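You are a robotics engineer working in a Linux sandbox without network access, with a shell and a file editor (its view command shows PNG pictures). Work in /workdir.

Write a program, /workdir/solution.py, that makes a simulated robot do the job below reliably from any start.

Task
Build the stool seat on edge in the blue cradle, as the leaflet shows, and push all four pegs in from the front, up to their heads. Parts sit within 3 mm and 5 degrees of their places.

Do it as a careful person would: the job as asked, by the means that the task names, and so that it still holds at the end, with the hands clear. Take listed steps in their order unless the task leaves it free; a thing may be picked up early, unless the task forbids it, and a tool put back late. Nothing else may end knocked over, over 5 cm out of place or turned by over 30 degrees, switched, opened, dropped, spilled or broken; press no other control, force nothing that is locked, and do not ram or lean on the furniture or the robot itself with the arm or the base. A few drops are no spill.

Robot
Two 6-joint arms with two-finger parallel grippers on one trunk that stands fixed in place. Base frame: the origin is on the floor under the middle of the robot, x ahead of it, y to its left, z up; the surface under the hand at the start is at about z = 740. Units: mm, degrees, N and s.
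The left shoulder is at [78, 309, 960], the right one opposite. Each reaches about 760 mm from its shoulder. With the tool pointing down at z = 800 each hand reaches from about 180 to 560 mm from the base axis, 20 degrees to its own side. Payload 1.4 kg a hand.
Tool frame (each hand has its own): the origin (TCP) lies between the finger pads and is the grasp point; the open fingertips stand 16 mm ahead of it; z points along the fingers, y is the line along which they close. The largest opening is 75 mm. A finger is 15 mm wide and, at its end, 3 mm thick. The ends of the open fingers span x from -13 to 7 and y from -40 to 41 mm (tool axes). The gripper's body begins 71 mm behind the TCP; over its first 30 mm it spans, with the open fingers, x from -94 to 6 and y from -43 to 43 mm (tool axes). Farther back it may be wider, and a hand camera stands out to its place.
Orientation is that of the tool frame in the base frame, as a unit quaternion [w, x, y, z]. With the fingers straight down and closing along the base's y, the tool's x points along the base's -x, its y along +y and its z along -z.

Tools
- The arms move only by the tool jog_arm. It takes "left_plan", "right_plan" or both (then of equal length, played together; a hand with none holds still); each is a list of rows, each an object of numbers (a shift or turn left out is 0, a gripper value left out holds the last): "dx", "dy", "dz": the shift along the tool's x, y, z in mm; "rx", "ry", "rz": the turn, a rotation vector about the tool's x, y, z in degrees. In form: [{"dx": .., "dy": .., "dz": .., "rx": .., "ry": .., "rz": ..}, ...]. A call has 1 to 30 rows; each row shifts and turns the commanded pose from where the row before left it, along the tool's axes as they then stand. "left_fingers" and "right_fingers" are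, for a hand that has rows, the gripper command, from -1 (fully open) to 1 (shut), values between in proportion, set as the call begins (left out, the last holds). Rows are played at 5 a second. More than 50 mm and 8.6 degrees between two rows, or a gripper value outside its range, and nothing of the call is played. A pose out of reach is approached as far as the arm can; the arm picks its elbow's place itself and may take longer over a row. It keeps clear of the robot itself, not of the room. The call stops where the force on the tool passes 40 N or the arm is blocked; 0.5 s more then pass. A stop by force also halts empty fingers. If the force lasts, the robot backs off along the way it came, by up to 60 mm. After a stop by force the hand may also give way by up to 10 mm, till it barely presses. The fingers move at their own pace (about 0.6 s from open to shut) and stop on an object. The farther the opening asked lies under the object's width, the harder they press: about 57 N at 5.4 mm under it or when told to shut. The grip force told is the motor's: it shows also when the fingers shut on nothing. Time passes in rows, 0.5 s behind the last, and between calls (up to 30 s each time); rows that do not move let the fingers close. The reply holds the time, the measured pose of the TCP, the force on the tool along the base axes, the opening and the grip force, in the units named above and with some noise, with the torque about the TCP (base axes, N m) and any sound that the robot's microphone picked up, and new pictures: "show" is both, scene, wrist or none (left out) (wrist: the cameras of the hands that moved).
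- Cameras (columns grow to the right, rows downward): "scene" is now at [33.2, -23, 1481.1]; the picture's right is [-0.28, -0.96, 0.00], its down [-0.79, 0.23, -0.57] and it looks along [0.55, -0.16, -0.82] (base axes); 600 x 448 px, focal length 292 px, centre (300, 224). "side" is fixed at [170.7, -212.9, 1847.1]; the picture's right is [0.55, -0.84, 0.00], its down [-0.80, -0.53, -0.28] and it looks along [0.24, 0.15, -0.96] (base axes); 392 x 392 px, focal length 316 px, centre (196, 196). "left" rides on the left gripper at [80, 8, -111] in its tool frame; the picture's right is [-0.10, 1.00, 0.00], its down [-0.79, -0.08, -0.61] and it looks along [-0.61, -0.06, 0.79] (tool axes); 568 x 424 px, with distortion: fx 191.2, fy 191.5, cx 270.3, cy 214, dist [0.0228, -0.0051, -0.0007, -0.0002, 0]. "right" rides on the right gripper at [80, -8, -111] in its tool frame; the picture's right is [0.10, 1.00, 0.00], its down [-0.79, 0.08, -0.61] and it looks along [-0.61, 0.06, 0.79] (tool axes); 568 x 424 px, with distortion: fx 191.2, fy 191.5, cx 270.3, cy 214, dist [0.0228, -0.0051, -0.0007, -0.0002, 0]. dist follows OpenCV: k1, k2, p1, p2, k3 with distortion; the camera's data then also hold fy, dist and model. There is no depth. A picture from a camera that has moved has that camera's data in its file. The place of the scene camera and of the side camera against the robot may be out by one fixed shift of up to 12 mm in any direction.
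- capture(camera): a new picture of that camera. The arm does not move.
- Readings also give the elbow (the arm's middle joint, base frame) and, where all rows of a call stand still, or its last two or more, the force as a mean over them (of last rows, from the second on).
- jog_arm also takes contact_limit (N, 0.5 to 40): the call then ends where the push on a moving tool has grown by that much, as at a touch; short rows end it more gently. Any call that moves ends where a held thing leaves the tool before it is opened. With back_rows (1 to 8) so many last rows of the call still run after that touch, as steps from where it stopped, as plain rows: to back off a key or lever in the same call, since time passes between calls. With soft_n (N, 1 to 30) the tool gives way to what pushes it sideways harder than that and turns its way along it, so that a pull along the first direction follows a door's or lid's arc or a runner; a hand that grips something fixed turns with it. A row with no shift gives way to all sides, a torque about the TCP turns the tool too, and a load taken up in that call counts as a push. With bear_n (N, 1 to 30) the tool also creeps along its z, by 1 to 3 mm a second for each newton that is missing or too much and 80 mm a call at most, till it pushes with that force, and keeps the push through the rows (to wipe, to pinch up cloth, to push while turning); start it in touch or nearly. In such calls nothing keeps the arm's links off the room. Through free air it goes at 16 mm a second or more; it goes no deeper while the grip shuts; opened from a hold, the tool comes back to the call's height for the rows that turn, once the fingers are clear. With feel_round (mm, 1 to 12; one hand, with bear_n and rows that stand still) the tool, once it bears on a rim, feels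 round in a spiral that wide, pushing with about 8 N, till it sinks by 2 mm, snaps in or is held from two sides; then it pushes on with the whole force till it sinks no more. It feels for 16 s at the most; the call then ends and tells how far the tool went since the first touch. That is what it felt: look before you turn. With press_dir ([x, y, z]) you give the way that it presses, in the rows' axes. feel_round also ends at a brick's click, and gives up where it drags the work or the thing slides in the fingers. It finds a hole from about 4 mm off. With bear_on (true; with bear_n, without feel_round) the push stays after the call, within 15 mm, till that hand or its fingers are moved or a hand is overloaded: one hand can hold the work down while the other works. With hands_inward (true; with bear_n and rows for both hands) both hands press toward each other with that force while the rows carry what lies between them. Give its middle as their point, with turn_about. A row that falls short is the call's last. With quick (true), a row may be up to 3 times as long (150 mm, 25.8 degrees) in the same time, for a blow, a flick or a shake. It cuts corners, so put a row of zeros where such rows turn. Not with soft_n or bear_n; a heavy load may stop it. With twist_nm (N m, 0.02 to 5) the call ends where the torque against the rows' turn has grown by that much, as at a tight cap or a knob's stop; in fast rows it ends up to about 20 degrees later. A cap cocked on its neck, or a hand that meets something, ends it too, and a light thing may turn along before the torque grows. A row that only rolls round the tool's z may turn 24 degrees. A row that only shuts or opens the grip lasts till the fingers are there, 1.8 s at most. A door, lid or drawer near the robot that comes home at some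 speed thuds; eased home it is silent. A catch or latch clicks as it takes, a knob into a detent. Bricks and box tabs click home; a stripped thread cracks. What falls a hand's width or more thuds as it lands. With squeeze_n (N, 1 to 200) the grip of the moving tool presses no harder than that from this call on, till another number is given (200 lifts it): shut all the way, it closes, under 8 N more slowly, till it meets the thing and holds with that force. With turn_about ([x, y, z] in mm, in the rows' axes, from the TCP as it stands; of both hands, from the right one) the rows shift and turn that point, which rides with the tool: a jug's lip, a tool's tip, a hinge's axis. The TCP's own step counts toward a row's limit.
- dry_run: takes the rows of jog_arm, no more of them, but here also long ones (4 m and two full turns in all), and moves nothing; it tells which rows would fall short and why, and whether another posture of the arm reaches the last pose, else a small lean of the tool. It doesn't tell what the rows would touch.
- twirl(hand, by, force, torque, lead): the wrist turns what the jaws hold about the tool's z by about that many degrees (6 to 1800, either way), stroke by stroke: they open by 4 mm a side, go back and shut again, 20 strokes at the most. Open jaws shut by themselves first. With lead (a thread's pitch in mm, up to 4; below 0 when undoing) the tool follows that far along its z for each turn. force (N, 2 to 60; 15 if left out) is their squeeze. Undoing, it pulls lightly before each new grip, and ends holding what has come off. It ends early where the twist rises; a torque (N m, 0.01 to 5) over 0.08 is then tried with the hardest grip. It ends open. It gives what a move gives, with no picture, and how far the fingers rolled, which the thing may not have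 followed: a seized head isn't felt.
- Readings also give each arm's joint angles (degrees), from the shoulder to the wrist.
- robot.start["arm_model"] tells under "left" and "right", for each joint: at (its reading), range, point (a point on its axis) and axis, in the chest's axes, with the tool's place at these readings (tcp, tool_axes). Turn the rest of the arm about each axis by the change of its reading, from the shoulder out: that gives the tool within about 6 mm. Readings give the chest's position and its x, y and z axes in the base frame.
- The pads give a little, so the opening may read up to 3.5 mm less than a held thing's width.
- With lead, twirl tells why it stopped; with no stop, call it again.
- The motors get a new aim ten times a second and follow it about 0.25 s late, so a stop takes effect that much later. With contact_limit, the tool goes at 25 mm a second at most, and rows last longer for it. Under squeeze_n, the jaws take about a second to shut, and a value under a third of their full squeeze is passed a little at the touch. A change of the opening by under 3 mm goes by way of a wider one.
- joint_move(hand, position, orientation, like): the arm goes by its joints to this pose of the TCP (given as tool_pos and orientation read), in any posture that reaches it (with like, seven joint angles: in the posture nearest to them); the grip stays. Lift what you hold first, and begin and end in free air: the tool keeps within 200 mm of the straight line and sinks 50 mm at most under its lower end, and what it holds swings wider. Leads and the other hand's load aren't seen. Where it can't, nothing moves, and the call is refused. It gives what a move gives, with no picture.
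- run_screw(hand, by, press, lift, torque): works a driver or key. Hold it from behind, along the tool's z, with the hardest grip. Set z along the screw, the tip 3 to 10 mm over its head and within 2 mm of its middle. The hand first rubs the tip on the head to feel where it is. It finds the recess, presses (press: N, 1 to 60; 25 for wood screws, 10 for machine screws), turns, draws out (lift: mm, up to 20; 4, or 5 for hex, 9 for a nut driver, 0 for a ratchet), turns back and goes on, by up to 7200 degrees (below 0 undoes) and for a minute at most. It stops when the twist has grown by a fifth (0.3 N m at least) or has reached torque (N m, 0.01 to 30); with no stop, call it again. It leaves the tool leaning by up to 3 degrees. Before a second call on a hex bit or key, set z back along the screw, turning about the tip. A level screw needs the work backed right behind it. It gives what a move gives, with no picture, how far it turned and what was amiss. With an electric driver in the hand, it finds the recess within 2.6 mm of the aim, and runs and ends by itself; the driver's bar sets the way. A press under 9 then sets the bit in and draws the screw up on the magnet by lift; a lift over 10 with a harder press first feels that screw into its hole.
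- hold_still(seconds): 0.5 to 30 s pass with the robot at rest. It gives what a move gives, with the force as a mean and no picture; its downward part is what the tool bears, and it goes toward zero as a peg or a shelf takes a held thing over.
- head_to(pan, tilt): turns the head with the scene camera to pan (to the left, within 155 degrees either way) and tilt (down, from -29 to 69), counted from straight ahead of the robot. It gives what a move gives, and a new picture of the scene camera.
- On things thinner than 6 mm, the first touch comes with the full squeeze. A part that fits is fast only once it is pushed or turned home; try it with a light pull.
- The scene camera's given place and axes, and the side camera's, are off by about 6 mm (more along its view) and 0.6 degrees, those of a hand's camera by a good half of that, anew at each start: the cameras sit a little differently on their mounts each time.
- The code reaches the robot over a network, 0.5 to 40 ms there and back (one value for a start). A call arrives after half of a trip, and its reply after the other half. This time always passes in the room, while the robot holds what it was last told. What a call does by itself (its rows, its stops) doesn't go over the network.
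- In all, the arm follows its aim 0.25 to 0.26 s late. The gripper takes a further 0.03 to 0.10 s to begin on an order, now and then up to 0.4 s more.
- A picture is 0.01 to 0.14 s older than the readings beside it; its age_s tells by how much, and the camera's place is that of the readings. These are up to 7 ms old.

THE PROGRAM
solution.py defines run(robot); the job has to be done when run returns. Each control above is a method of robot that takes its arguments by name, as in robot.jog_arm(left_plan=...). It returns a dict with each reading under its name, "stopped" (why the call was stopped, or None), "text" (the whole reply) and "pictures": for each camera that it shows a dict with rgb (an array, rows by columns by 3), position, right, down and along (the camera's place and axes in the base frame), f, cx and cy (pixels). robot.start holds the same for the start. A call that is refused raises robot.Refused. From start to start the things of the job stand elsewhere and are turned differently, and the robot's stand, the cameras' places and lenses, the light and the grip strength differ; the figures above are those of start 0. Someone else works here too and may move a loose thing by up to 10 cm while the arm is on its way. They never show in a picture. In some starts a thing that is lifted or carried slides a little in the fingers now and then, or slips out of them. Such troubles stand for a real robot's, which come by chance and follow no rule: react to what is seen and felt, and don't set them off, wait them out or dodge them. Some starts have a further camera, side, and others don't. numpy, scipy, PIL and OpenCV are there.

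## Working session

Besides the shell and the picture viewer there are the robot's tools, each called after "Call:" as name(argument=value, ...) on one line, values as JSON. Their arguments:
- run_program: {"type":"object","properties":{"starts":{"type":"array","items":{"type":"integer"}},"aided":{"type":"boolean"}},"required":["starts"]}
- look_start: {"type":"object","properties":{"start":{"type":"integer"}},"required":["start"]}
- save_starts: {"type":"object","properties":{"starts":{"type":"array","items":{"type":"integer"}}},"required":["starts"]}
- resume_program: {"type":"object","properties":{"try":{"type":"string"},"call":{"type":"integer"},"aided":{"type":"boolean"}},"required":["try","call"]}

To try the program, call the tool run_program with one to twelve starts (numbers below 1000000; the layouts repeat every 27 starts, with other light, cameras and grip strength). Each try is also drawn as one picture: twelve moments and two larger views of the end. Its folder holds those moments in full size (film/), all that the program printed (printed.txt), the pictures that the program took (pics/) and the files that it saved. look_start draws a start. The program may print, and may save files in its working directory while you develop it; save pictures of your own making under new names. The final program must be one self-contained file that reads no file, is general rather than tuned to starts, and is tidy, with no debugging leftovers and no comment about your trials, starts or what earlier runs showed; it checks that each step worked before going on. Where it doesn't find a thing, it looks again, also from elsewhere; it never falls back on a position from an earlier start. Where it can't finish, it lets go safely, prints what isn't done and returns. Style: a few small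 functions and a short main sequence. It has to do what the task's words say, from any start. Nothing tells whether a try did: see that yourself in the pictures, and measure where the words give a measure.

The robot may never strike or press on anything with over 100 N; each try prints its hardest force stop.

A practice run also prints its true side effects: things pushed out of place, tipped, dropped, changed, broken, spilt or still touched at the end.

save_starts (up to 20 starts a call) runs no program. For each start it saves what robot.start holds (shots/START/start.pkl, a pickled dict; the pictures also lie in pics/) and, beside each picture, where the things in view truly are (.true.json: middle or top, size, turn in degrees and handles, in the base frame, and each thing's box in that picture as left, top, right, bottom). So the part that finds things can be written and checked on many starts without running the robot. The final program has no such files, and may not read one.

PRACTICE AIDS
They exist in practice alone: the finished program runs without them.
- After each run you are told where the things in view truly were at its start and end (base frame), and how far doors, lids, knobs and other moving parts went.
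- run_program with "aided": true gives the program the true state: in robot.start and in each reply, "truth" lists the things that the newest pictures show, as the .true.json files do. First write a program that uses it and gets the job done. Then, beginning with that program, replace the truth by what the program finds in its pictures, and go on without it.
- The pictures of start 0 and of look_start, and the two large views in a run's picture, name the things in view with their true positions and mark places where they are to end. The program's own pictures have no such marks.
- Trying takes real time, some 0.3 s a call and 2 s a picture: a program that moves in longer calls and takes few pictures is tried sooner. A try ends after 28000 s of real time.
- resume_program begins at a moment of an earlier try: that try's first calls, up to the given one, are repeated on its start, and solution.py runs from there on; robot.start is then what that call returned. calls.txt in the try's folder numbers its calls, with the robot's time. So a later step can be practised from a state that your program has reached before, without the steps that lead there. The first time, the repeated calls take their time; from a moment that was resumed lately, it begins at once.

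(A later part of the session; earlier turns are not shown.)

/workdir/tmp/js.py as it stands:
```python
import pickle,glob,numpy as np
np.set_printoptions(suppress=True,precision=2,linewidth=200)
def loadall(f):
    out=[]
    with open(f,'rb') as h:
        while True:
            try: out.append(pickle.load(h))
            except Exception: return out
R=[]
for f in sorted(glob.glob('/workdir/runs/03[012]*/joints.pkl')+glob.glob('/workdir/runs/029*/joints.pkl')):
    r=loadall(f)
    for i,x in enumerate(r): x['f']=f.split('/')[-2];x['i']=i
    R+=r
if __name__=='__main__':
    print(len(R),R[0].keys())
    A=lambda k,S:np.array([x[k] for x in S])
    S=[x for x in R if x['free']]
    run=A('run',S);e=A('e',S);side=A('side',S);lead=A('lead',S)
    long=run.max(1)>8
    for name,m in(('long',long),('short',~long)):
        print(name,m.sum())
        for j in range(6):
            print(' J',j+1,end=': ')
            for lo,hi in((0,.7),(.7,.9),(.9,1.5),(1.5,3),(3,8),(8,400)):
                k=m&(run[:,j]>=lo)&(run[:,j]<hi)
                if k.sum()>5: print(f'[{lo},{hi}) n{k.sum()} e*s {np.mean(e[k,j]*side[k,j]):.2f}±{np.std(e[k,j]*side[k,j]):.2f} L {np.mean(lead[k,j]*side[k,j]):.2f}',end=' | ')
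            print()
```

```bash
cd /workdir; python3 - <<'E'
import sys;sys.path[:0]=['tmp']
from js import loadall,np
for x in loadall('runs/039_start59/joints.pkl')[2:27]:
    print(x['e'],'lead',x['lead'],'run',(x['run']*x['side']).round(1),(x['T'][:3,:3]@(x['J']@x['e'])[:3]).round(1))
E
```

```text
[ 0.    0.37 -1.17  0.91  0.17  0.1 ] lead [ 0.53  1.44  2.07 -2.25  1.    0.71] run [ 0.8  0.8  3.6 -4.1  0.8  0.8] [ 0.5 -0.2  1.9]
[ 0.04  0.4   0.54 -0.39 -0.12 -0.12] lead [ 0.49  1.18  1.04 -1.5   1.19  0.86] run [ 0.8  0.8  3.6 -4.1  0.8  0.8] [-1.   0.5 -7.2]
[-0.04 -0.19 -0.21  0.08 -0.19 -0.03] lead [ 0.54  1.54  1.46 -1.74  1.33  0.84] run [ 0.8  0.8  3.7 -4.1  0.8  0.8] [ 0.5 -0.7  3.1]
[ 0.01  0.2  -1.02  0.62  0.26  0.1 ] lead [ 0.52  1.26  2.4  -2.32  1.    0.73] run [ 0.8  0.8  3.7 -4.1  0.8  0.8] [ 0.8 -0.4  3.6]
[ 0.02  0.27  0.54 -0.31 -0.03 -0.15] lead [ 0.51  1.07  1.36 -1.77  1.13  0.93] run [ 0.8  0.8  3.6 -4.1  0.8  0.8] [-0.8  0.9 -5.8]
[ 0.   -0.47  0.36 -0.35  0.09 -0.11] lead [ 0.51  1.64  1.22 -1.54  1.03  0.98] run [ 0.8  0.8  3.6 -4.1  0.8  0.8] [0.2 0.  3.6]
[-0.03  0.14 -0.89  0.75  0.01  0.  ] lead [ 0.54  1.32  2.25 -2.43  1.05  0.93] run [ 0.8  0.8  3.5 -4.   0.8  0.8] [ 0.5 -0.2  2.7]
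[ 0.04 -0.21  0.56 -0.36  0.05  0.32] lead [ 0.49  1.59  1.34 -1.77  1.01  0.61] run [ 0.8  1.6  4.  -4.3  0.8  0.8] [-0.6 -0.1 -0.5]
[ 0.03 -0.08 -0.19 -0.04  0.12 -0.01] lead [ 0.48  1.58  1.74 -1.88  0.91  0.75] run [ 0.8  0.8  3.5 -4.1  0.8  0.8] [ 0.2 -0.5  2.4]
[-0.04  0.2  -0.6   0.56 -0.08 -0.01] lead [ 0.52  1.35  2.27 -2.45  1.04  0.76] run [ 0.8  0.8  3.5 -4.   0.8  0.8] [0.3 0.  0.4]
[ 0.08  0.53  0.43 -0.37  0.13  0.08] lead [ 0.43  0.9   1.47 -1.86  0.87  0.67] run [ 0.8  0.8  3.4 -4.   0.8  0.8] [-1.1  0.6 -7.7]
[-0.02  0.01 -0.39  0.1  -0.06  0.02] lead [ 0.47  1.61  1.7  -1.67  1.07  0.84] run [ 0.8  1.5  3.6 -4.1  1.2  1.2] [ 0.5 -0.7  2.2]
[-0.    0.33  0.85 -0.73  0.1  -0.16] lead [ 0.47  1.28  0.69 -0.9   0.94  1.  ] run [ 0.8  1.5  3.6 -4.1  1.2  1.2] [-0.5  1.4 -7.5]
[-0.18  0.    0.59 -0.07 -0.2  -0.06] lead [ 0.65  1.41  0.44 -1.12  1.19  1.  ] run [ 0.8  1.5  3.4 -4.   1.2  1.2] [ 0.5  2.4 -4.1]
[ 0.06  0.41 -0.46  0.49 -0.    0.41] lead [ 0.52  1.    1.13 -1.64  1.11  0.56] run [ 0.8  1.5  3.8 -4.2  1.2  1.2] [-0.7 -0.4 -2.6]
[-0.03  0.02 -1.15  0.71 -0.19  0.  ] lead [ 0.58  1.15  2.1  -2.15  1.29  0.73] run [ 0.8  1.5  3.6 -4.1  1.2  1.2] [ 0.9 -1.4  5.7]
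[ 0.03 -0.7   0.37 -0.48 -0.   -0.32] lead [ 0.53  1.85  1.24 -1.39  1.22  1.05] run [ 0.8  1.5  3.6 -4.1  1.2  1.2] [ 0.2 -0.7  6.3]
[ 0.03  0.38 -0.37  0.38  0.04  0.12] lead [ 0.51  1.19  1.76 -1.96  1.18  0.8 ] run [ 0.8  1.5  3.4 -4.   1.2  1.2] [-0.3  0.1 -2.5]
[ 0.19 -0.71  0.77 -0.51  0.36  0.04] lead [ 0.34  2.06  0.84 -1.31  0.83  0.81] run [ 0.8  1.5  3.6 -4.1  1.2  1.2] [-1.4 -0.3  4.2]
[-0.09 -0.01 -0.44  0.12 -0.17 -0.2 ] lead [ 0.51  1.78  1.59 -1.63  1.15  1.03] run [ 0.8  1.5  3.5 -4.   1.2  1.2] [ 1.2 -0.4  2.5]
[-0.12  0.29  0.89 -0.53 -0.17 -0.03] lead [ 0.59  1.48  0.52 -1.05  1.25  0.98] run [ 0.8  1.5  3.3 -3.9  1.2  1.2] [-0.1  2.1 -8.1]
[ 0.08 -0.08  0.03  0.02  0.05 -0.08] lead [ 0.46  1.68  0.85 -1.28  1.13  1.05] run [ 0.8  1.5  3.5 -4.   1.2  1.2] [-0.7 -0.4  0.7]
[-0.05 -0.18 -0.35 -0.01  0.01  0.08] lead [ 0.55  1.83  1.21 -1.27  1.14  0.93] run [ 0.8  1.5  3.6 -4.1  1.2  1.2] [ 1.1 -0.7  4.3]
[ 0.02 -0.09 -0.09 -0.08  0.18 -0.24] lead [ 0.46  1.76  1.31 -1.39  0.88  1.13] run [ 0.8  0.8  1.3 -1.6  0.8  0.8] [0.3 0.  2. ]
[ 0.    0.63 -0.15 -0.11  0.08  0.15] lead [-0.48  1.09  1.42 -1.31 -1.17  0.88] run [-0.8  0.8  1.3 -1.5 -0.8  0.8] [ 0.   0.1 -5.5]
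```

```bash
cd /workdir; ls; wc -l src/*; cat src/d_arm.py
```

```text
dev
pics
runs
shots
solution.py
src
src_v1
src_v2
src_v3
src_v4
start0
tmp
   71 src/a_geometry.py
   96 src/b_shapes.py
  174 src/c_tracker.py
  264 src/d_arm.py
  195 src/e_bench.py
  136 src/f_finding.py
  141 src/g_grasps.py
  276 src/h_steps.py
  220 src/i_joining.py
 1573 total


# ---------------------------------------------------------------- the arms

OPEN, EMPTY = 75, 6  # the widest opening, and one that is narrower than any part
DRAG = np.array([.45, 1.8, 1., 1.5, 1.05, .9])  # how far each joint trails its aim, to begin with
SPRINGS = np.array([40, 40, 40, 5, 5, 5])  # the joints' stiffness in N m per radian
RUN_UP = .8  # a joint stops repeatably only after this much travel in one direction

# An arm's errors: per joint an offset, a backlash, a sag and a passing error; a shift of its base;
# a twist of its tool.
OFFSET, BACKLASH, SAG, PASSING, BASE, TOOL = (slice(a, b) for a, b in
                                              ((0, 6), (6, 12), (12, 18), (18, 24), (24, 27), (27, 33)))
ERROR_SIZES = np.r_[[1.5, 2, 2, 2.5, 2, 3], [.25] * 6, [.7] * 6, [.1, .12, .12, .25, .25, .25], [8] * 3, [1] * 3, [.4] * 3]


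def finger_points():
    points = []
    for z in (16, 11, 5, -2, -10, -20, -31, -43, -55, -68):
        x0, x1, thick = (np.interp(-z, -FINGER_SECTIONS[:, 0], column) for column in FINGER_SECTIONS.T[1:])
        points += [(x, y, z) for x in np.linspace(x0, x1, int((x1 - x0) / 11) + 2) for y in (0, thick)]
    return np.array(points)


# The hand as balls (x, y, z, radius): palm, motor and the camera's rod.
FINGER_POINTS = finger_points()
HAND_BALLS = np.array([(x, y, -86, 18) for x in (-80, -56, -32, -8) for y in (-30, -10, 10, 30)]
                      + [(-44, 0, -120, 35), (-44, 0, -155, 38), (10, 0, -130, 14), (35, 0, -130, 14),
                         (60, 0, -125, 14)])


def hand_bodies(T, width):
    return [(PALM, T), *((finger, T @ shift(y=s * width / 2)) for s, finger in zip(SIDES, FINGERS))]


def with_radius(points, radius):
    return np.c_[points, np.full(len(points), radius)]


def eased(path):
    """The path without its first point, and slowing down at its end."""
    path = list(path)
    for k in range(2):
        if np.abs(path[-1] - path[-2]).max() > .6:
            path.insert(-1, .3 * path[-2] + .7 * path[-1])
    return path[1:]


class Arm:
    """One arm. Joint angles q and poses are true ones, as far as its errors have been learned."""

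    def __init__(self, robot, name):
        self.robot, self.name = robot, name
        start, model = robot.start, robot.start['arm_model'][name]
        chest = pose(start['chest position'], Rotation.from_matrix(np.transpose(start['chest axes'])).as_matrix())
        self.used = np.diff(model['range'])[:, 0] > 0
        self.zero, self.limits, pivots, axes = (np.array(model[key])[self.used] for key in ('at', 'range', 'point', 'axis'))
        self.pivots, self.axes = apply(chest, pivots), axes @ chest[:3, :3].T / norm(axes, axis=1)[:, None]
        self.screws = np.zeros((6, 4, 4))
        self.screws[:, :3, :3] = np.cross(np.eye(3), self.axes[:, None])
        self.screws[:, :3, 3] = np.cross(self.pivots, self.axes)
        self.rest = chest @ pose(model['tcp'], Rotation.from_matrix(np.transpose(model['tool_axes'])).as_matrix())
        self.errors, self.cov = np.zeros(len(ERROR_SIZES)), np.diag(ERROR_SIZES ** 2)
        self.side, self.bias, self.drag = np.zeros(6), np.zeros(6), DRAG.copy()
        self.read(start)
        self.aim = self.reading.copy()
        self.mount = inv(self.chain(self.reading)[0]) @ View(start['pictures'][name]).T
        self.held, self.grip, self.grip_cov = None, EYE, None  # the part in the hand, and its pose in the tool's axes
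        self.way_out = None  # the shift that takes the hand clear of what it works on

    def chain(self, q):
        """The tool's pose, the joints' pivots, and the tool's twist (own axes) per degree of each joint."""
        angles = np.radians(q - self.zero)[:, None, None]
        turns = EYE + np.sin(angles) * self.screws + (1 - np.cos(angles)) * (self.screws @ self.screws)
        links = np.array(list(itertools.accumulate(turns, np.matmul)))
        T = links[-1] @ self.rest
        pivots = (links[:, :3, :3] @ self.pivots[..., None])[..., 0] + links[:, :3, 3]
        axes = (links[:, :3, :3] @ self.axes[..., None])[..., 0] @ T[:3, :3]
        return T, pivots, np.hstack([np.radians(np.cross(axes, (T[:3, 3] - pivots) @ T[:3, :3])), axes]).T

    def invert(self, goal, q):
        """The joint angles nearest to q for that pose of the bare chain, and by how much they miss it."""
        scale = np.array([1, 1, 1, 3, 3, 3])
        for _ in range(25):
            T, _, J = self.chain(q)
            step = inv(T) @ goal
            miss = np.r_[step[:3, 3], np.degrees(cv2.Rodrigues(step[:3, :3])[0][:, 0])] * scale
            J = J * scale[:, None]
            change = solve(J.T @ J + .01 * np.eye(6), J.T @ miss)
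            before, q = q, np.clip(q + change / max(1, np.abs(change).max() / 25), *self.limits.T)
            if np.abs(q - before).max() < 1e-3:
                break
        return q, norm(miss)

    def read(self, reply):
        w, *xyz = reply[self.name + '_orientation']
        T = pose(reply[self.name + '_tool_pos'], Rotation.from_quat([*xyz, w]).as_matrix())
        rounded = np.array(reply[self.name + '_joint angles'])[self.used]
        rough, _, J = self.chain(rounded)
        self.reading = rounded + solve(J.T @ J + 10 * np.eye(6), J.T @ untwist(inv(rough) @ T))
        self.width = reply[self.name + '_width']

    def error_terms(self, q):
        """The matrix that turns the error parameters into errors of the joint angles."""
        T, _, J = self.chain(q)
        load = T[2, :3] @ (J[:3] + np.radians(np.cross(J[3:].T, [-40, 0, -90])).T) / 5
        return np.hstack([np.eye(6), np.diag(self.side), np.diag(load), np.eye(6), np.zeros((6, 9))])

    @property
    def q(self):
        return self.reading + self.error_terms(self.reading) @ self.errors

    def place(self, q):
        return shift(*self.errors[BASE]) @ self.chain(q)[0] @ twist(self.errors[TOOL])

    @property
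    def T(self):
        return self.place(self.q)

    def reach(self, T, near=None):
        """The joint angles for a pose of the tool, or None where it is out of reach."""
        goal = shift(*-self.errors[BASE]) @ T @ inv(twist(self.errors[TOOL]))
        if near is None:
            wrist, rest = (apply(P, (-44, 0, -170)) - self.pivots[0] for P in (goal, self.rest))
            swing = np.degrees(np.arctan2(wrist[1], wrist[0]) - np.arctan2(rest[1], rest[0]))
            near = np.r_[self.zero[0] + swing * self.axes[0, 2], 20, 80, 20, 90, 0]
        q, miss = self.invert(goal, near)
        return q if miss < .3 and self.leeway(q) > 0 else None

    def leeway(self, q):
        """How far the joints are from the ends of their useful ranges."""
        reading = q - self.errors[OFFSET]
        return min((reading - self.limits[:, 0]).min(), (self.limits[:, 1] - reading).min()) - 2.5

    def sensitivity(self):
        """The tool's twist per unit of each error parameter."""
        T, _, J = self.chain(self.q)
        H = J @ self.error_terms(self.reading)
        H[:3, BASE], H[:, TOOL] = T[:3, :3].T, np.eye(6)
        return H

    def doubt(self):
        H = self.sensitivity()
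        return H @ self.cov @ H.T

    def calibrate(self, fit):
        """Takes in a fit of fixed things that was made in the tool's frame with self.doubt()."""
        doubt = self.doubt()
        gain = self.cov @ self.sensitivity().T @ inv(doubt)
        self.errors += gain @ untwist(inv(twist(fit.twist)))
        self.cov -= gain @ (doubt - fit.cov) @ gain.T

    def forget(self, share):
        """Lets the passing errors fade by that share, and the offsets drift a little."""
        keep = np.ones(len(self.errors))
        keep[PASSING] = 1 - share
        self.errors *= keep
        self.cov = self.cov * keep * keep[:, None] + np.diag((1 - keep ** 2) * ERROR_SIZES ** 2)
        self.cov[OFFSET, OFFSET] += .02 * share ** 2 * np.eye(6)

    def hand_balls(self, width, T, fine=False):
        """The hand at pose T as balls (x, y, z, radius)."""
        points = np.vstack([(FINGER_POINTS + (0, width / 2, 0)) * (1, s, 1) for s in SIDES])
        fingers = with_radius(points, 0) if fine else with_radius(points[::5], 6)
        balls = np.vstack([fingers, HAND_BALLS, [*self.mount[:3, 3] + (3, 0, -6), 20]])
        return np.c_[apply(T, balls[:, :3]), balls[:, 3]]

    def balls(self, q, width=None, load=True, fine=False):
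        """The arm from the elbow on, its hand and its load as balls."""
        T, pivots = self.place(q), self.chain(q)[1] + self.errors[BASE]
        balls = [self.hand_balls(self.width if width is None else width, T, fine),
                 with_radius(np.vstack([np.linspace(pivots[2], pivots[3], 6), pivots[4]]), 48)]
        if load and self.held:
            balls.append(with_radius(apply(T @ self.grip, self.held.shape.points[::5 if fine else 20]), 0))
        return np.vstack(balls)

    def play(self, aims, **options):
        """Sends the motors through these joint aims."""
        path = [self.aim]
        for aim in np.clip(aims, *(self.limits + (.5, -.5)).T):
            step = untwist(inv(self.chain(path[-1])[0]) @ self.chain(aim)[0])
            path += list(np.linspace(path[-1], aim, int(max(norm(step[:3]) / 45, norm(step[3:]) / 7.5)) + 2)[1:])
        for first in range(0, len(path) - 1, 30):
            piece = path[first:first + 31]
            steps = [untwist(inv(self.chain(a)[0]) @ self.chain(b)[0]) for a, b in zip(piece, piece[1:])]
            rows = [dict(zip(('dx', 'dy', 'dz', 'rx', 'ry', 'rz'), step.tolist())) for step in steps]
            reply = self.robot.jog_arm(**{self.name + '_plan': rows}, **options)
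            self.read(reply)
            self.aim = piece[-1]
            short = any('out of reach' in key for key in reply) and (np.abs(self.aim - self.reading) > DRAG + 3).any()
            if reply['stopped'] or any('out of reach' in key for key in reply): log(reply['text'], self.aim, self.reading)  #dbg
            if reply['stopped'] or short:
                self.aim, self.bias, self.side = self.reading.copy(), np.zeros(6), np.zeros(6)
                raise Setback(f"the {self.name} arm stopped: {reply['stopped'] or 'out of reach'}")
        if self.held and self.width < EMPTY:
            raise Setback(f'the {self.name} hand has lost its part')

    def follow(self, path, free=True):
        """Moves through true joint angles, leading each joint by its drag. In free air that is learned."""
        aims, last, run = [], self.q, np.zeros(6)
        path = eased([last, *path])
        for q in path:
            side = np.where(np.abs(q - last) > .05, np.sign(q - last), self.side)
            run = np.where(side == self.side, run, 0) + np.abs(q - last)
            self.side, last = side, q
            aims.append(q - self.error_terms(q) @ self.errors + self.bias + side * self.drag)
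        travel = np.abs(path[-1] - self.q).max()
        self.play(aims + aims[-1:])
        jlog(self, path, run, free)  #dbg
        if free:
            surprise = (self.aim - self.reading - self.bias - self.side * self.drag) * (run > .6)
            self.drag = np.clip(self.drag + .2 * surprise.clip(-1, 1) * self.side, .6 * DRAG, 1.4 * DRAG)
            if travel > 8:  # nothing was touched, so the motors' aim is not quite where it was thought to be
                self.aim, self.bias = self.aim - self.bias - .6 * surprise, np.zeros(6)
            else:
                self.bias = np.clip(self.bias + .4 * surprise, -.5 * DRAG, .5 * DRAG)
        self.forget(min(1, (.15 if free else .6) + travel / 20))

    def line(self, goal, step=12):
        """The joint path that takes the tool straight to the goal."""
        start, path = self.T, [self.q]
        change = untwist(inv(start) @ goal)
        count = int(max(norm(change[:3]) / step, norm(change[3:]) / 4)) + 1
        for k in range(count):
            path.append(self.reach(start @ twist(change * (k + 1) / count), path[-1]))
            if path[-1] is None:
                raise Setback(f'the {self.name} hand does not reach far enough')
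        return path[1:]

    def leave(self):
        """Takes the hand clear of what it works on, as far as it reaches."""
        offset, self.way_out = self.way_out, None
        for share in (1, .7, .4) if offset is not None else ():
            goal = shift(*share * offset) @ self.T
            if self.reach(goal, self.q) is not None:
                return self.follow(self.line(goal, 6), free=False)

    def settle(self, goal, way, back=8):
        """Stops exactly at the goal, each joint arriving as it would go on along the way."""
        start = self.line(shift(*-back * way) @ goal)
        end = self.reach(goal, start[-1])
        if end is None:
            raise Setback(f'the {self.name} hand does not reach far enough')
        step = end - start[-1]
        side = np.where((np.abs(step) > .1) | (self.side == 0), np.copysign(1, step), self.side)
        run_up = np.linspace(end - side * np.maximum(np.abs(step), RUN_UP), end, 5)
        self.follow([*start[:-1], run_up[0], run_up[0], *run_up])

    def advance(self, goal):
        """Goes on to a goal close by, perhaps in contact, without turning a joint back by a mere trifle."""
        path = self.line(goal, 2.5)
        step = path[-1] - self.q
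        self.follow(np.where((step * self.side < 0) & (np.abs(step) < .3), self.q, path), free=False)

    def shove(self, force, point):
        """Presses briefly with a force at a point, leading each joint as far as its spring needs for that."""
        J, force = self.chain(self.q)[2], force @ self.T[:3, :3]
        torques = force @ np.degrees(J[:3]) + np.cross(apply(inv(self.T), point), force) @ J[3:]
        lead = np.degrees(torques / 1000 / SPRINGS)
        self.play([self.aim + share * lead for share in (.3, .6, 1, 1, .6, .3, 0, 0)])
        self.forget(.8)

    def fingers(self, width):
        self.play([self.aim] * 4, **{self.name + '_fingers': float(np.clip(1 - 2 * width / OPEN, -1, 1))})
```

```bash
cd /workdir; cat src/i_joining.py
```

```text
# ---------------------------------------------------------------- putting in

def watch(bench, joint, arm):
    """Takes a hand's camera to where it sees the joint well. Tells whether there is such a place."""
    seat = bench.seat(joint)
    points = np.vstack([joint.tips - back * joint.axis for back in (joint.depth + 1, 40, 60)])
    if joint.shape is RAIL:
        sight = (1, 0, .15 if joint is TOP else -.6)
        return look_at(bench, arm, apply(seat, points - (13, 0, 0)), seat[:3, :3] @ sight, 190)
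    side = np.sign(apply(inv(seat), arm.pivots[0])[1])
    return look_at(bench, arm, apply(seat, points), seat[:3, :3] @ (.5, -side, -.4), 160)


def view_work(bench, joint, arm):
    """A new view from a hand's camera, and how the parts that a joint goes into have swayed, if they show."""
    bench.sway = EYE
    view = bench.view(arm, steady=TOP not in joint.hosts)
    if not joint.hosts:
        return view, EYE
    A = adjoint(inv(arm.T) @ bench.seat(BOTTOM))
    play = spread(.7, .7, .2, .1, 2.5 if TOP in joint.hosts else 1 if joint is TOP else .5, .3)
    fit = bench.fit(view, joint.hosts, arm.T, arm.doubt() + A @ play @ A.T)
    return view, fit.move if fit.found else None


def observe(bench, joint, arm, eyes):
    """Looks at the held part and at what it is to go into; gives how far it has to go, and how far it is off."""
    looks = [(eye, *view_work(bench, joint, eye)) for eye in eyes]
    sways, seen = [sway for _, _, sway in looks if sway is not None], False
    if not sways:
        raise Setback('the work is not to be seen in its place')
    bench.sway = sways[0]
    for eye, view, sway in looks:
        if eye is arm:
            seen |= track_load(bench, arm, view)
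        elif sway is not None:
            view.T = bench.sway @ inv(sway) @ view.T
            seen |= track_load(bench, arm, view, arm.doubt() + spread(1.2, .6))
        log('    ', eye.name[0], untwist(inv(bench.seat(joint)) @ arm.T @ arm.grip).round(1), np.round(bench.offset(joint, arm.T @ arm.grip), 1), 'sway', None if sway is None else untwist(inv(bench.cradle.T @ joint.T) @ sway @ bench.cradle.T @ joint.T).round(1)[[0, 1, 2, 4]])  #dbg
    if not seen:
        raise Setback('the part is not to be seen in the hand')
    return bench.offset(joint, arm.T @ arm.grip)


def short_of(bench, joint, arm, togo):
    """The pose of the tool that leaves its part so far short of the seat."""
    return bench.seat(joint) @ shift(*-togo * joint.axis) @ inv(arm.grip)


def line_up(bench, joint, arm, eyes):
    """Brings the held part's leading end to rest right before its opening; gives how far it has to go."""
    for attempt in range(7):
        arm.settle(short_of(bench, joint, arm, joint.depth + 6), bench.way(joint))
        togo, aside = observe(bench, joint, arm, eyes)
        if aside < 1 + attempt / 5:
            return togo
    raise Setback('the part cannot be lined up')


def push_in(bench, joint, arm, eyes, togo):
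    """Pushes the held part in, step by step, till that is enough or it goes no further."""
    stalls, force = 0, 0 if TOP in joint.hosts else 1.5 if joint in PEGS else 2.5
    for _ in range(12):
        arm.advance(short_of(bench, joint, arm, max(togo - 8, joint.enough - 4)))
        if stalls and force:
            arm.shove(stalls * force * bench.way(joint), apply(arm.T @ arm.grip, joint.tips.mean(0)))
        before, (togo, aside) = togo, observe(bench, joint, arm, eyes)
        stalls = stalls + 1 if before - togo < 1.5 else 0
        log('  push', round(togo, 1), stalls, truth_near(bench, joint))  #dbg
        missed = togo > joint.depth - 1.2 and (stalls or aside > 2.2)
        stuck = stalls > (0 if togo < joint.caught - 3 else 2) or norm(untwist(bench.sway)[3:]) > 3.5
        if togo < joint.enough or missed or stuck:
            break
    return togo


def gauge(bench, joint, eye):
    """Measures how far the part in a joint has yet to go. Tells whether it is there; None if the work doesn't show."""
    view, sway = view_work(bench, joint, eye)
    if sway is None:
        return None
    bench.sway, along = sway, np.r_[joint.axis, 0, 0, 0]
    play, others = spread(.35, .3 + 60 / joint.shape.size) + 25 * np.outer(along, along), bench.standing(joint)
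    poses = [bench.seat(joint) @ shift(*-togo * joint.axis) for togo in (0, max(bench.built[joint], 8))]
    fit = max((PartFit(view, joint.shape, T, T @ shift(*.6 * joint.tips.mean(0)), play, others) for T in poses),
              key=lambda fit: fit.quality)
    note(view, 'gauge', fit, [(joint.shape, fit.raw)], others)  #dbg
    if fit.found and along @ fit.cov @ along < 1:
        bench.built[joint] = bench.offset(joint, fit.T)[0]
    log('  gauge', eye.name, round(bench.offset(joint, fit.T)[0], 1), 'sd', np.sqrt(along @ fit.cov @ along).round(2), untwist(inv(bench.seat(joint)) @ fit.T).round(1), truth_near(bench, joint))  #dbg
    bench.sway = EYE
    return bool(fit.found)


def insert(bench, joint):
    """Fetches a part, lines it up, pushes it into the joint and lets go."""
    arm = fetch(bench, joint)
    other = bench.other(arm)
    park(bench, other)
    travel(bench, arm, short_of(bench, joint, arm, joint.depth + STANDBY))
    eyes = [arm]
    if joint is not BOTTOM and watch(bench, joint, other):
        eyes = [other] if joint is TOP else [arm, other]
    arm.way_out = -35 * bench.way(joint)
    observe(bench, joint, arm, eyes)
    for _ in range(4):
        togo = push_in(bench, joint, arm, eyes, line_up(bench, joint, arm, eyes))
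        if togo < joint.caught:
            bench.built[joint] = max(togo, 2 * joint.home)
            let_go(arm, -60 * arm.T[:3, 2] if joint in SLATS else -50 * bench.way(joint))
            return gauge(bench, joint, eyes[-1])
    raise Setback('the part did not go in')


def prodding(bench, joint):
    """The arm and the tool's pose that set the shut fingertips on the part's back, when it is home."""
    back = {PEG: (-22.5, 0, 0), SLAT: (0, 0, 109), RAIL: (0, RNG.choice(SIDES) * PITCH / 2, 15)}[joint.shape]
    spot, corner = bench.seat(joint) @ shift(*back), shift(12 if joint.shape is PEG else -7, 0, -16)
    poses = [(abs(heading) / 20 + abs(lean - 55) / 10, spot @ turn(z=heading) @ leaning(0, 0, lean) @ corner)
             for heading in (0, -20, 20) for lean in (55, 48, 62)]
    rooms = [Room(bench, arm, floor=0, but=[joint], alone=True) for arm in bench.arms]
    best = least((cost + strain(room, T, [-45 * bench.way(joint)], 0) + norm((room.arm.T - T)[:3, 3]) / 200, room.arm, T)
                 for room in rooms for cost, T in poses)
    if not best:
        raise Setback('no hand reaches the part')
    return best[1:]


def press_home(bench, joint):
    """Presses a part that stands proud home with the fingertips, while the other hand watches."""
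    arm, T = prodding(bench, joint)
    eye, way, beyond = bench.other(arm), bench.way(joint), 4
    park(bench, eye)
    arm.fingers(0)
    travel(bench, arm, shift(*-(bench.built[joint] + 25) * way) @ T)
    sway = view_work(bench, joint, arm)[1]
    T = T if sway is None else sway @ T
    eye = eye if watch(bench, joint, eye) else arm
    if not gauge(bench, joint, eye) and not (there := gauge(bench, joint, arm)):
        if there is not None:
            del bench.built[joint]
        raise Setback('the part is not to be seen in its joint')
    for _ in range(6):
        if bench.built[joint] <= joint.home:
            return
        arm.settle(shift(*-(bench.built[joint] + 6) * way) @ T, way)
        arm.way_out = -(25 + beyond) * way
        arm.advance(shift(*beyond * way) @ T)
        arm.leave()
        gauge(bench, joint, eye)
        beyond = min(beyond + bench.built[joint] + 2, 22)
    if bench.built[joint] > joint.home:
        raise Setback('the part does not go home')


# ---------------------------------------------------------------- the job

PATIENCE = 20  # setbacks


def back_off(bench):
    """After a setback: notes what the hands still hold and takes them clear."""
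    bench.sway, bench.surveyed = EYE, False
    for arm in bench.arms:
        with contextlib.suppress(Setback):
            if arm.held:
                arm.fingers(0)
        if arm.width < EMPTY:
            arm.held = None
        with contextlib.suppress(Setback):
            if not arm.held and arm.way_out is not None:
                arm.fingers(arm.width + 20)
            arm.leave()


def unfinished(bench):
    return [joint for joint in JOINTS if bench.built.get(joint, np.inf) > joint.home]


def build(bench):
    """Works through the joints in their order, and goes on after setbacks."""
    while unfinished(bench) and bench.setbacks < PATIENCE:
        joint = unfinished(bench)[0]
        try:
            if not bench.cradle:
                survey(bench)
            log('##', joint.name, bench.built.get(joint))  #dbg
            snap(bench)  #dbg
            (press_home if joint in bench.built else insert)(bench, joint)
            print(short(joint), f'{bench.built[joint]:.1f}', end='; ')  #dbg
        except (Setback, bench.robot.Refused) as why:
            print(f'{joint.name}: {why}')
            log('!!', traceback.format_exc()[-900:])  #dbg
            bench.setbacks += 1
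            back_off(bench)


def finish(bench):
    """Lays down what is still held, takes the hands clear and tells what isn't done."""
    for arm in bench.arms * 3:
        with contextlib.suppress(Setback, bench.robot.Refused):
            if arm.held:
                lay_down(bench, arm, dict.fromkeys(bench.arms, {}))
    for arm in bench.arms:
        with contextlib.suppress(Setback, bench.robot.Refused):
            if arm.held:
                let_go(arm, 50 * UP)
            park(bench, arm)
    left = ', '.join(joint.name for joint in unfinished(bench))
    print(f'Not done: {left}.' if left else 'The seat is built and all four pegs are home.')


def run(robot):
    bench = Bench(robot)
    for arm in bench.arms:
        fit_mount(arm, robot.start['pictures'][arm.name])
    build(bench)
    finish(bench)
```

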